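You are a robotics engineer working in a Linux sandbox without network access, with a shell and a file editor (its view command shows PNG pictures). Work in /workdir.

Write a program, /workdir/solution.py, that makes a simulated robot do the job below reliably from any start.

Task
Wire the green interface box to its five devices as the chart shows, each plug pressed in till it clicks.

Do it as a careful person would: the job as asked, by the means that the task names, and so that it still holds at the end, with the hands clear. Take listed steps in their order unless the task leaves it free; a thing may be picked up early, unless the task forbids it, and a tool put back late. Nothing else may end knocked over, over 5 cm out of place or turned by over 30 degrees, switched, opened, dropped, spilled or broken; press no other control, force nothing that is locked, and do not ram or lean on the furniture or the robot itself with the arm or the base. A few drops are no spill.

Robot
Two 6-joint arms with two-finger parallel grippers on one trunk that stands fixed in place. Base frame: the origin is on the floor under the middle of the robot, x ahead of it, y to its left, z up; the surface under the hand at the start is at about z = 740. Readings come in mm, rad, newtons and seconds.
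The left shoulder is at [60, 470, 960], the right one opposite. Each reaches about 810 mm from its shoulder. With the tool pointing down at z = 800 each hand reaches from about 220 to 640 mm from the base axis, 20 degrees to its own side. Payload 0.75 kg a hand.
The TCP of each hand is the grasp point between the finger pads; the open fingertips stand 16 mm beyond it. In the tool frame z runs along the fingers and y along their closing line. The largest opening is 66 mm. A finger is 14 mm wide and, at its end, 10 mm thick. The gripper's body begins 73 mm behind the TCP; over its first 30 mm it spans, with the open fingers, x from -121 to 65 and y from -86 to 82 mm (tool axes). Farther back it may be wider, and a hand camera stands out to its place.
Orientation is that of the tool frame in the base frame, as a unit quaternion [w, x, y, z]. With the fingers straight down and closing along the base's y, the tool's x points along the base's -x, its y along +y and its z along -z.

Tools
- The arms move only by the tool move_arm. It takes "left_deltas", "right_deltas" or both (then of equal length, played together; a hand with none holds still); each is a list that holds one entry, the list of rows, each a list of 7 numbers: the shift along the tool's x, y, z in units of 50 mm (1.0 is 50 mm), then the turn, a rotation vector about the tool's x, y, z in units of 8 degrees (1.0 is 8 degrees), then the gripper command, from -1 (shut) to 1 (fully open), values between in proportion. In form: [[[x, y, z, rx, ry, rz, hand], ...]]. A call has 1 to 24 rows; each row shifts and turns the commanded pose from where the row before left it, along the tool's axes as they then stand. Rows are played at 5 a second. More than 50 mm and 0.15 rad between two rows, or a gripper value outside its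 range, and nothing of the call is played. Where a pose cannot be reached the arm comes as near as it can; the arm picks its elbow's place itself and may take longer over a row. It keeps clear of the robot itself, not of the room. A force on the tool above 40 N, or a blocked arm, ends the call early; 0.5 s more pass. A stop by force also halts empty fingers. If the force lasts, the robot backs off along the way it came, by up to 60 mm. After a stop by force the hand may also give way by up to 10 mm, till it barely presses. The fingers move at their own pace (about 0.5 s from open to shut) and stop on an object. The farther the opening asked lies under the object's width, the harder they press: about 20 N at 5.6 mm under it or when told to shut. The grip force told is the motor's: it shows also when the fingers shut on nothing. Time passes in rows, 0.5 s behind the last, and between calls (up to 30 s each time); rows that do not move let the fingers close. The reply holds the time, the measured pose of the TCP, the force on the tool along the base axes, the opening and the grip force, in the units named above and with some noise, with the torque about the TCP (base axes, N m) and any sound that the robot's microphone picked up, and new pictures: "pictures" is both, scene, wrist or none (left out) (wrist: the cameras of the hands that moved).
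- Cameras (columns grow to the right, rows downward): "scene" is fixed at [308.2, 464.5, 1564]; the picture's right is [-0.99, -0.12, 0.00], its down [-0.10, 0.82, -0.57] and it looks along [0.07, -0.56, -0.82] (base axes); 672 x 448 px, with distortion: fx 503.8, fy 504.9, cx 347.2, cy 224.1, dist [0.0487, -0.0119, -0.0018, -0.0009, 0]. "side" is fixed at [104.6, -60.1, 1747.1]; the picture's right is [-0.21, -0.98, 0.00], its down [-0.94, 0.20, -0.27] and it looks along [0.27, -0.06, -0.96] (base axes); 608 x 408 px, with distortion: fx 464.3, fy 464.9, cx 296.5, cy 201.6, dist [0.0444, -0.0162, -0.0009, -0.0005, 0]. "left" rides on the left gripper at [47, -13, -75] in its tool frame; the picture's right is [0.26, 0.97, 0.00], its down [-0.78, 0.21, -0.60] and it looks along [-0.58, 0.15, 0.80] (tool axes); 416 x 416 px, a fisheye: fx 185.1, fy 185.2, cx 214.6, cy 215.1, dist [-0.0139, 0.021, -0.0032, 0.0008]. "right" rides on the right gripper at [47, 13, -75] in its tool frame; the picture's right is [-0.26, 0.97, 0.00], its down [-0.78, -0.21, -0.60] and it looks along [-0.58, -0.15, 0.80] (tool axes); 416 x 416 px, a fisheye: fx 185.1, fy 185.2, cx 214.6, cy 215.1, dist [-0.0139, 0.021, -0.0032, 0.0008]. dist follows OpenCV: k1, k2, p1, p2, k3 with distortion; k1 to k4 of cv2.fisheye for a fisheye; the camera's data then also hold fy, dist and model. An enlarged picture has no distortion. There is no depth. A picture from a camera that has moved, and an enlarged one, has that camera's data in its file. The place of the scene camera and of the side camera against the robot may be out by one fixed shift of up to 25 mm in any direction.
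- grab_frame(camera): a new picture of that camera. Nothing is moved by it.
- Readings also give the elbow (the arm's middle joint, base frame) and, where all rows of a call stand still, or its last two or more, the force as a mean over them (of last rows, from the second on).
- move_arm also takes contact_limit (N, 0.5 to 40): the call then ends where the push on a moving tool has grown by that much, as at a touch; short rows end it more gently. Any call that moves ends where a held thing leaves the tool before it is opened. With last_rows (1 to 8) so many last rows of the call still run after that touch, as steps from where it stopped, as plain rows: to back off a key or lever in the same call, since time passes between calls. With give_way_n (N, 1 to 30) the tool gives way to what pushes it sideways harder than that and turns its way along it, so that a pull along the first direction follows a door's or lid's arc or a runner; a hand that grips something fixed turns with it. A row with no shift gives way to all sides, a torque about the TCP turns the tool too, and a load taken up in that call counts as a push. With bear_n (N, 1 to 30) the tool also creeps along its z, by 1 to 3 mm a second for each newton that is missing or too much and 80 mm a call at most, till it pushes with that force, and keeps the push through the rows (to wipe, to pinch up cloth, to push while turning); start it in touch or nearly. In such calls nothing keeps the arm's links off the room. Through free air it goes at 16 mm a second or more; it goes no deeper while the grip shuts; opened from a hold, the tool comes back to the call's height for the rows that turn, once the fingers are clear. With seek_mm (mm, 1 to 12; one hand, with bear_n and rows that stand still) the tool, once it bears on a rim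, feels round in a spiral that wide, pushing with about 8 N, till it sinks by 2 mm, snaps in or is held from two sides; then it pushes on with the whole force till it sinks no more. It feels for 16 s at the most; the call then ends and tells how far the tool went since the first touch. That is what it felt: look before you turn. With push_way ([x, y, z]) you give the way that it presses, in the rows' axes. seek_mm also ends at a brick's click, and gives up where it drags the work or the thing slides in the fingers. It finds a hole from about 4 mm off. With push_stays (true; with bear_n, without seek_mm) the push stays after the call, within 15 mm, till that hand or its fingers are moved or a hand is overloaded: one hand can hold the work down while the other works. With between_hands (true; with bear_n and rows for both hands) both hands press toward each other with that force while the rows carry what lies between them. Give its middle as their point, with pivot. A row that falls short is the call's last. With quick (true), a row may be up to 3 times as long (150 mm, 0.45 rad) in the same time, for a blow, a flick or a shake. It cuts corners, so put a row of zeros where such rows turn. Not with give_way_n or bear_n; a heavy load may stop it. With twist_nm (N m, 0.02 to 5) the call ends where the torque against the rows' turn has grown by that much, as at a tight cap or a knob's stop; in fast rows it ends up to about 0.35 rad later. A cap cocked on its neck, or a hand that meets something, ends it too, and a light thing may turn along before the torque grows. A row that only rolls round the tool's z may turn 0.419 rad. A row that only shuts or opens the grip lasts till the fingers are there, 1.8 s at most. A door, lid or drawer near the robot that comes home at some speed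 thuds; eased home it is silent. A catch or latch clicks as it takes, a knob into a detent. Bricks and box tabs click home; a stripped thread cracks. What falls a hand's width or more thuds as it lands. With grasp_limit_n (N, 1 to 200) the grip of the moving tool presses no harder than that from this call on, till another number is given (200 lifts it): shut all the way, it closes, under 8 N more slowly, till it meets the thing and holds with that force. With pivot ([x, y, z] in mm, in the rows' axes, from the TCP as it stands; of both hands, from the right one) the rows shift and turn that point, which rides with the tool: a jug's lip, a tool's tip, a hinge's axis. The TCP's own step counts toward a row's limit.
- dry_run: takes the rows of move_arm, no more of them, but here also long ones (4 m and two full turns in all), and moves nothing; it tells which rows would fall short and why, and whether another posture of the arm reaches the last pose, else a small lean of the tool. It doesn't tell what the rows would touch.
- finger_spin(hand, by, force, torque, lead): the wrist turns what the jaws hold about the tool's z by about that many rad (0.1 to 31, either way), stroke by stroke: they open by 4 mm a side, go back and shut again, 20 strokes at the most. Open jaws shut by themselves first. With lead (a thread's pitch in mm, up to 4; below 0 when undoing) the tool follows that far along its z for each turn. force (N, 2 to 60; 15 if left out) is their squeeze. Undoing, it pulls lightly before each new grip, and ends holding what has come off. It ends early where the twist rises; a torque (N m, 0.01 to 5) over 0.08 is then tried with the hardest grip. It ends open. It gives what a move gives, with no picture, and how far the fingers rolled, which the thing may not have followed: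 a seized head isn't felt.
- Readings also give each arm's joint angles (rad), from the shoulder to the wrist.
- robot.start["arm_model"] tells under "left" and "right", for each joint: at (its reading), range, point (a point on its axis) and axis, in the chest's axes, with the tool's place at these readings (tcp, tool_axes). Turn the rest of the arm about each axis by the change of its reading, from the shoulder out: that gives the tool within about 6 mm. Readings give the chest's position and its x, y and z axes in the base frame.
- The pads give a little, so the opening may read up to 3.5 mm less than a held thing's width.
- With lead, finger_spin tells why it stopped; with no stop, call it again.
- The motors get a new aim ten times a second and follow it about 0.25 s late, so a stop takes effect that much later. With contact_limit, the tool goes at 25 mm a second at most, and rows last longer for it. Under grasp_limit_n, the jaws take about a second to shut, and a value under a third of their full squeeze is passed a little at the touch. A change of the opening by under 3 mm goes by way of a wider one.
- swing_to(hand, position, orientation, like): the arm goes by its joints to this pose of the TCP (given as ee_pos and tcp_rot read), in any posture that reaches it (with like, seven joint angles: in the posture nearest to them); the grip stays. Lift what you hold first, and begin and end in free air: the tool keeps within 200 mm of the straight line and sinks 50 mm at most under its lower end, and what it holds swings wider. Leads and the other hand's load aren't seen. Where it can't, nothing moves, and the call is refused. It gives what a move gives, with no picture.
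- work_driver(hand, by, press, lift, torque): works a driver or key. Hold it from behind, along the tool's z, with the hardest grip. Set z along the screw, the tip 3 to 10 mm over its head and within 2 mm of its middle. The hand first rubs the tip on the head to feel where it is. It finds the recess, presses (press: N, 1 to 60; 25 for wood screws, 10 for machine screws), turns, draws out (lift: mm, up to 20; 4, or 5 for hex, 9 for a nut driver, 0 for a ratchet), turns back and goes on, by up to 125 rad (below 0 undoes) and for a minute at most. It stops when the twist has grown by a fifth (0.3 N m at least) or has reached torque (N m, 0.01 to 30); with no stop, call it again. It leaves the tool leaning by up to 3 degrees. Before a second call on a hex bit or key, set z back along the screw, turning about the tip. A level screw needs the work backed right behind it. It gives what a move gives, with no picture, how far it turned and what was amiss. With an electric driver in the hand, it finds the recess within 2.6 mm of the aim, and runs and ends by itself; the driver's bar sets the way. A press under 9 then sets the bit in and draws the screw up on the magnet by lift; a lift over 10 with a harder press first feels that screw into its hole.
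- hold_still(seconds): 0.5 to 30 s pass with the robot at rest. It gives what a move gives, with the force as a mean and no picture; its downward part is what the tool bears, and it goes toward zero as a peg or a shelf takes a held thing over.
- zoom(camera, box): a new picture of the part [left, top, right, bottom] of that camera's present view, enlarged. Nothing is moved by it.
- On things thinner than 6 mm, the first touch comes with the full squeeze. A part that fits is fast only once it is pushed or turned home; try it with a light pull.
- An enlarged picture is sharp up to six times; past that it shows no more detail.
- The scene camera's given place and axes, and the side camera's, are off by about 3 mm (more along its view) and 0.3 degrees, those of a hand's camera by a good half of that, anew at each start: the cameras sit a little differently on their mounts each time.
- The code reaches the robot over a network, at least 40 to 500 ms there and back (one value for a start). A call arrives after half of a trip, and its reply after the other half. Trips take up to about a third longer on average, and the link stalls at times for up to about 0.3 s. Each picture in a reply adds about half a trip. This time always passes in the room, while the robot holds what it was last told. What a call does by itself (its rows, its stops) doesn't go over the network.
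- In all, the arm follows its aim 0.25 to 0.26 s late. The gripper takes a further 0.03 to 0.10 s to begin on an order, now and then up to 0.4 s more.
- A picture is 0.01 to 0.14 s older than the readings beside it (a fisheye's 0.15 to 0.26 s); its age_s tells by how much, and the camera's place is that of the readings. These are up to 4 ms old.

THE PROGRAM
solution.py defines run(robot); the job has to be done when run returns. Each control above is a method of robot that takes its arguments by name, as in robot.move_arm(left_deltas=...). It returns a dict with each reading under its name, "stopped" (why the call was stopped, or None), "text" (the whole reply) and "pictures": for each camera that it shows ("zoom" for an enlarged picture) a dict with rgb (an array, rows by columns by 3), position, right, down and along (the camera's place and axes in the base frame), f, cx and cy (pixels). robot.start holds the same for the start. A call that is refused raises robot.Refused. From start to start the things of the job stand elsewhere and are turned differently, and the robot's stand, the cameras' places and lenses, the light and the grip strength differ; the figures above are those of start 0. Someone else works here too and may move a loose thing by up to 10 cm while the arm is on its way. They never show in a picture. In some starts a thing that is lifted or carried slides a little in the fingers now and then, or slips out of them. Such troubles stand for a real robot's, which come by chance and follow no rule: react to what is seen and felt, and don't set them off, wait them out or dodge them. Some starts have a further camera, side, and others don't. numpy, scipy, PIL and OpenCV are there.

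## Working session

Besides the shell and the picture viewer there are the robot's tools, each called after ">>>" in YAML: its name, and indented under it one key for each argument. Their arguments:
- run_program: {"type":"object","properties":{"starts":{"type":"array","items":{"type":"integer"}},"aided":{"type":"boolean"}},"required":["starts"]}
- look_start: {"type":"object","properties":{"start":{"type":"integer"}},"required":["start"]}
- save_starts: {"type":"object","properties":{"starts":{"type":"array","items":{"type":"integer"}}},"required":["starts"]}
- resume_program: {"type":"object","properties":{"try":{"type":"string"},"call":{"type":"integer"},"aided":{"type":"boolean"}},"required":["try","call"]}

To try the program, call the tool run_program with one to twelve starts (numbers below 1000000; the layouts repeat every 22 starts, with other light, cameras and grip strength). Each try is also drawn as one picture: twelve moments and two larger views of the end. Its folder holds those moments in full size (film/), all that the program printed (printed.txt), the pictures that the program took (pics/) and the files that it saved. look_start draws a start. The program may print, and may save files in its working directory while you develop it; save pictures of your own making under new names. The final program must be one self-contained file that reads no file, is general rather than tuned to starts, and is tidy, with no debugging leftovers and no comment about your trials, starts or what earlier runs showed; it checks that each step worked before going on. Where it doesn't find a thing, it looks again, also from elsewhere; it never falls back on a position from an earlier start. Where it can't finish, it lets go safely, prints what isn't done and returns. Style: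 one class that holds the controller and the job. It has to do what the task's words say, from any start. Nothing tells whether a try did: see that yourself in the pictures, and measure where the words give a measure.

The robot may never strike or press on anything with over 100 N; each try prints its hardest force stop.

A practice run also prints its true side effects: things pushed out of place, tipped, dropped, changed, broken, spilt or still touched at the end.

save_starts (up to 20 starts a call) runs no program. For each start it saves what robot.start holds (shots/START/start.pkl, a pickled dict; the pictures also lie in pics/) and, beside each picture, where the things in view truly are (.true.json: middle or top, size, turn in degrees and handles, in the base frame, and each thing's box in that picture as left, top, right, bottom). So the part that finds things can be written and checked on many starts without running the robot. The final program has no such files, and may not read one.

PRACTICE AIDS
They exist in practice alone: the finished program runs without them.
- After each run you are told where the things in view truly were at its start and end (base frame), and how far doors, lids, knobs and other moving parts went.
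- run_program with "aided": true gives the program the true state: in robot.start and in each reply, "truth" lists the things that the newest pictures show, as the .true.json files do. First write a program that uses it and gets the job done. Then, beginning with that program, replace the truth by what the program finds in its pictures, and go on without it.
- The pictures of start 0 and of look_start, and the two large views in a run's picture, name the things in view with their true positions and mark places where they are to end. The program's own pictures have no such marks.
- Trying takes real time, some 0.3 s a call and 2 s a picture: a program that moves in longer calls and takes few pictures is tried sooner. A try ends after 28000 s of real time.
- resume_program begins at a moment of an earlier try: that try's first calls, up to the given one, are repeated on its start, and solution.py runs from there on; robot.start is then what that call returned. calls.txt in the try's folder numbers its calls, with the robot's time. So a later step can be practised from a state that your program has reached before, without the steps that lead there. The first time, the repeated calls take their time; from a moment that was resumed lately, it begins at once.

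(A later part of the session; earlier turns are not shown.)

View /workdir/out/b185.png

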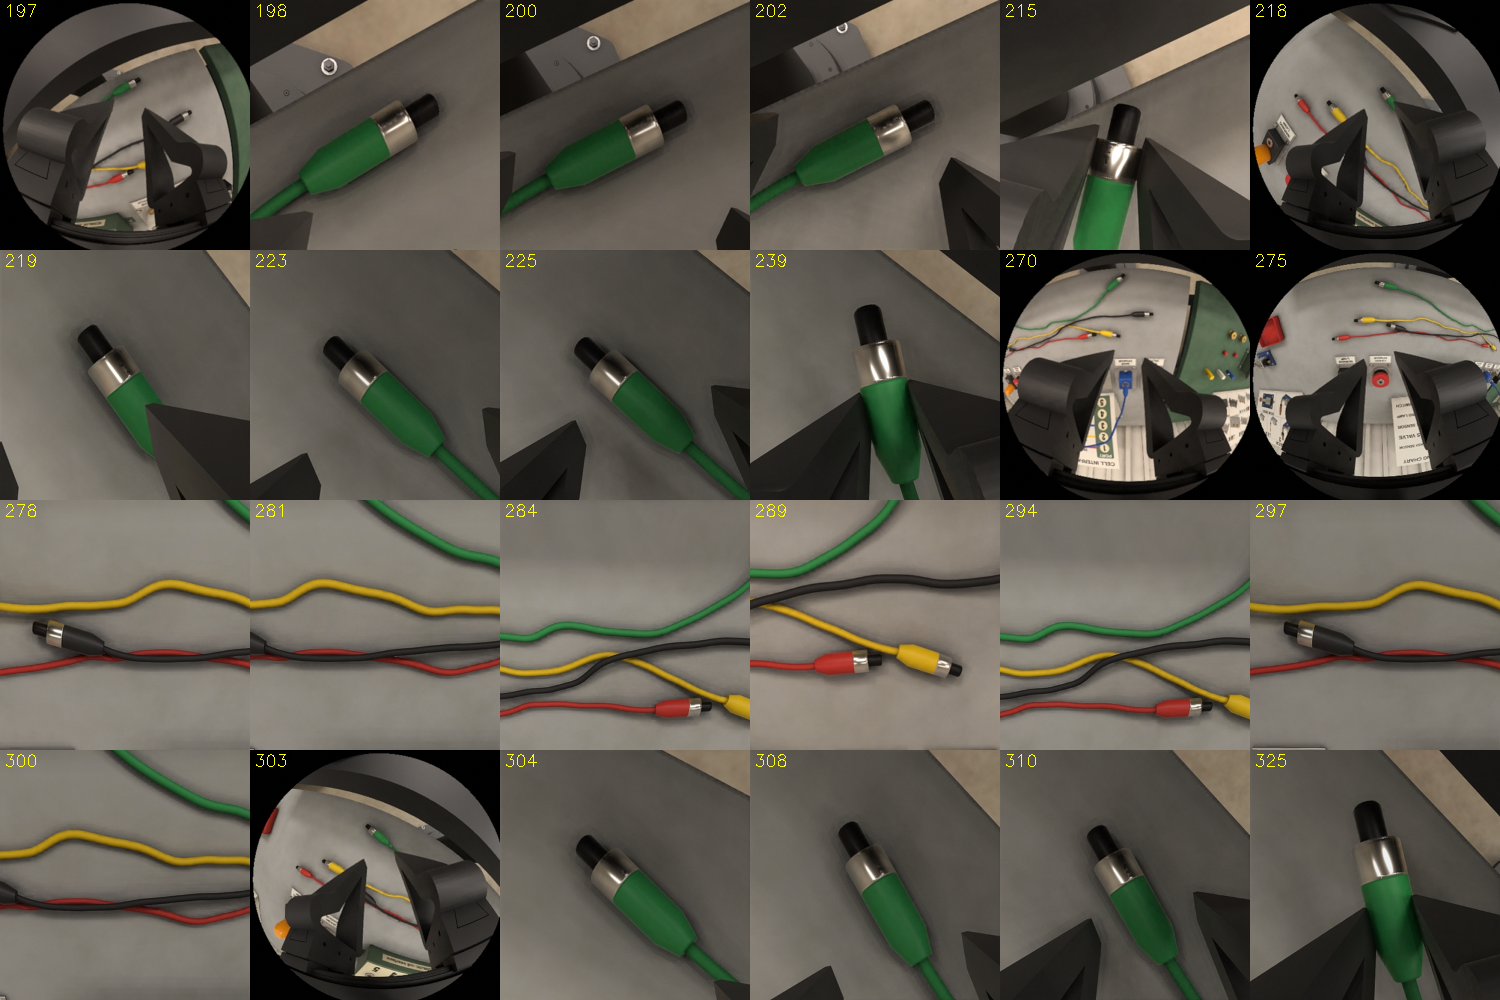

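View /workdir/out/b197.png

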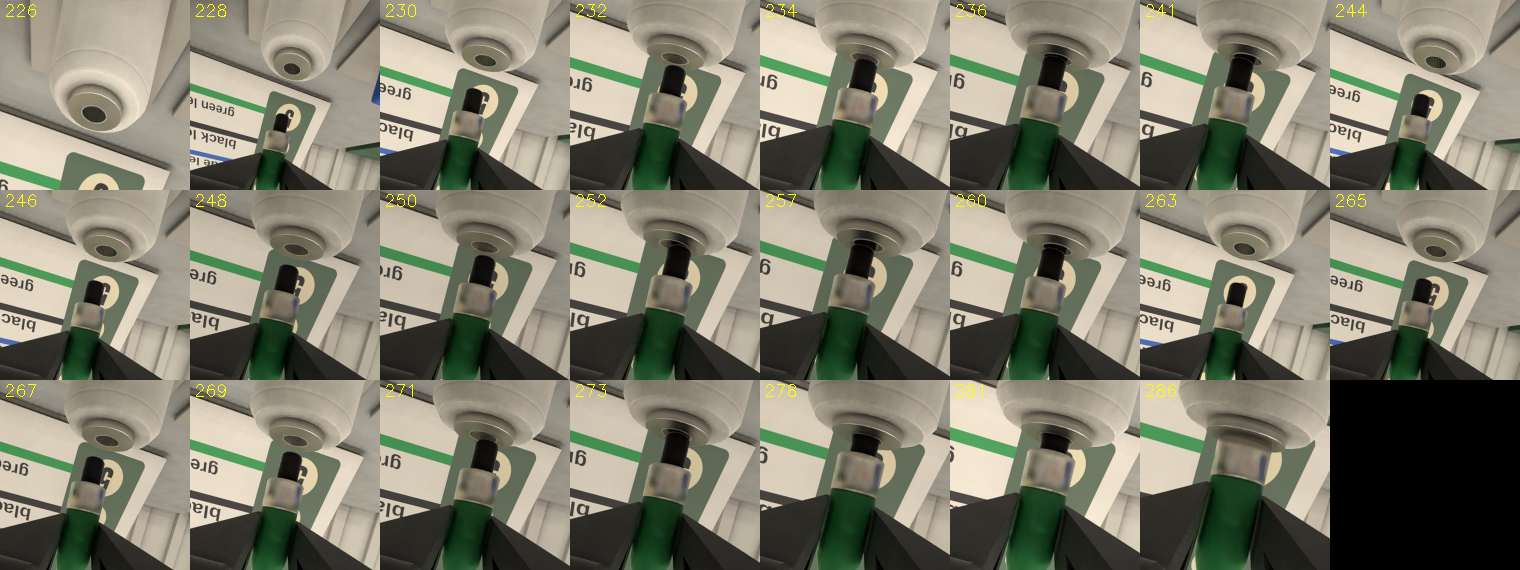

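View /workdir/out/b191.png

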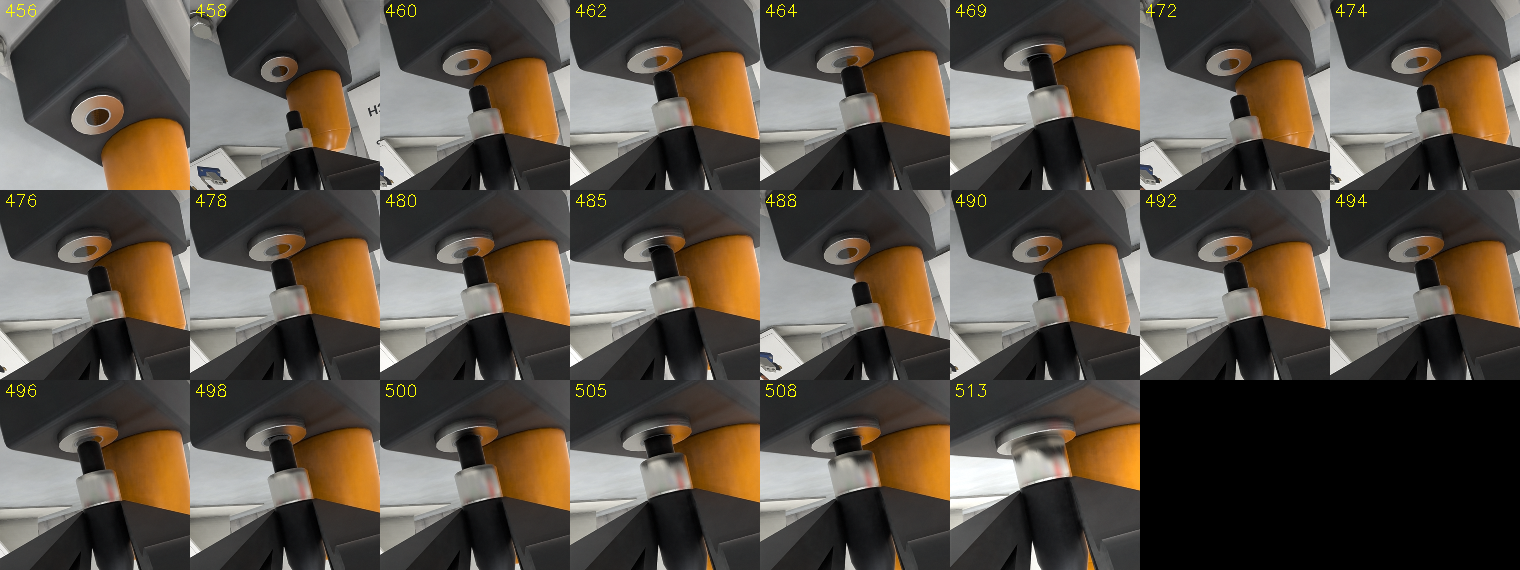

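```bash
cd /workdir && python3 - <<'EOF'
import glob, re
tot = ins = 0
for d in sorted(glob.glob('runs/048_start*')):
    s = ''.join({'move_arm': 'm', 'zoom': 'z', 'grab_frame': 'g', 'swing_to': 's', 'hold_still': 'h'}[l.split()[3]] for l in open(d + '/calls.txt'))
    segs = [x for x in re.findall(r'g[^gs]*', s) if x.count('z') >= 7]
    n = [len(re.findall(r'zmmmmz(?:mmz)?mmzmzmz', x)) for x in segs]
    print(d[-3:], len(segs), n)
    tot += sum(k > 0 for k in n); ins += len(segs)
print(tot, 'of', ins)
EOF
cmp solution.py runs/048_start197/solution.py && echo identical; cp solution.py out/final_v8.py
```

```text
177 10 [0, 0, 0, 0, 0, 0, 0, 0, 0, 0]
180 10 [0, 0, 0, 0, 0, 0, 0, 0, 0, 0]
181 10 [0, 0, 0, 0, 0, 0, 0, 0, 0, 0]
182 10 [1, 0, 0, 0, 0, 0, 0, 0, 0, 0]
185 10 [0, 0, 0, 1, 0, 0, 0, 0, 0, 0]
186 10 [0, 0, 0, 1, 0, 0, 0, 0, 0, 0]
188 10 [0, 0, 0, 0, 1, 0, 0, 0, 2, 0]
189 10 [0, 1, 0, 0, 0, 0, 0, 0, 0, 0]
190 10 [0, 0, 0, 1, 0, 1, 0, 0, 0, 0]
191 10 [0, 0, 0, 0, 0, 0, 2, 0, 0, 0]
194 10 [0, 0, 0, 0, 1, 0, 0, 0, 0, 0]
197 10 [0, 0, 2, 0, 0, 0, 0, 0, 0, 0]
11 of 120
identical
```

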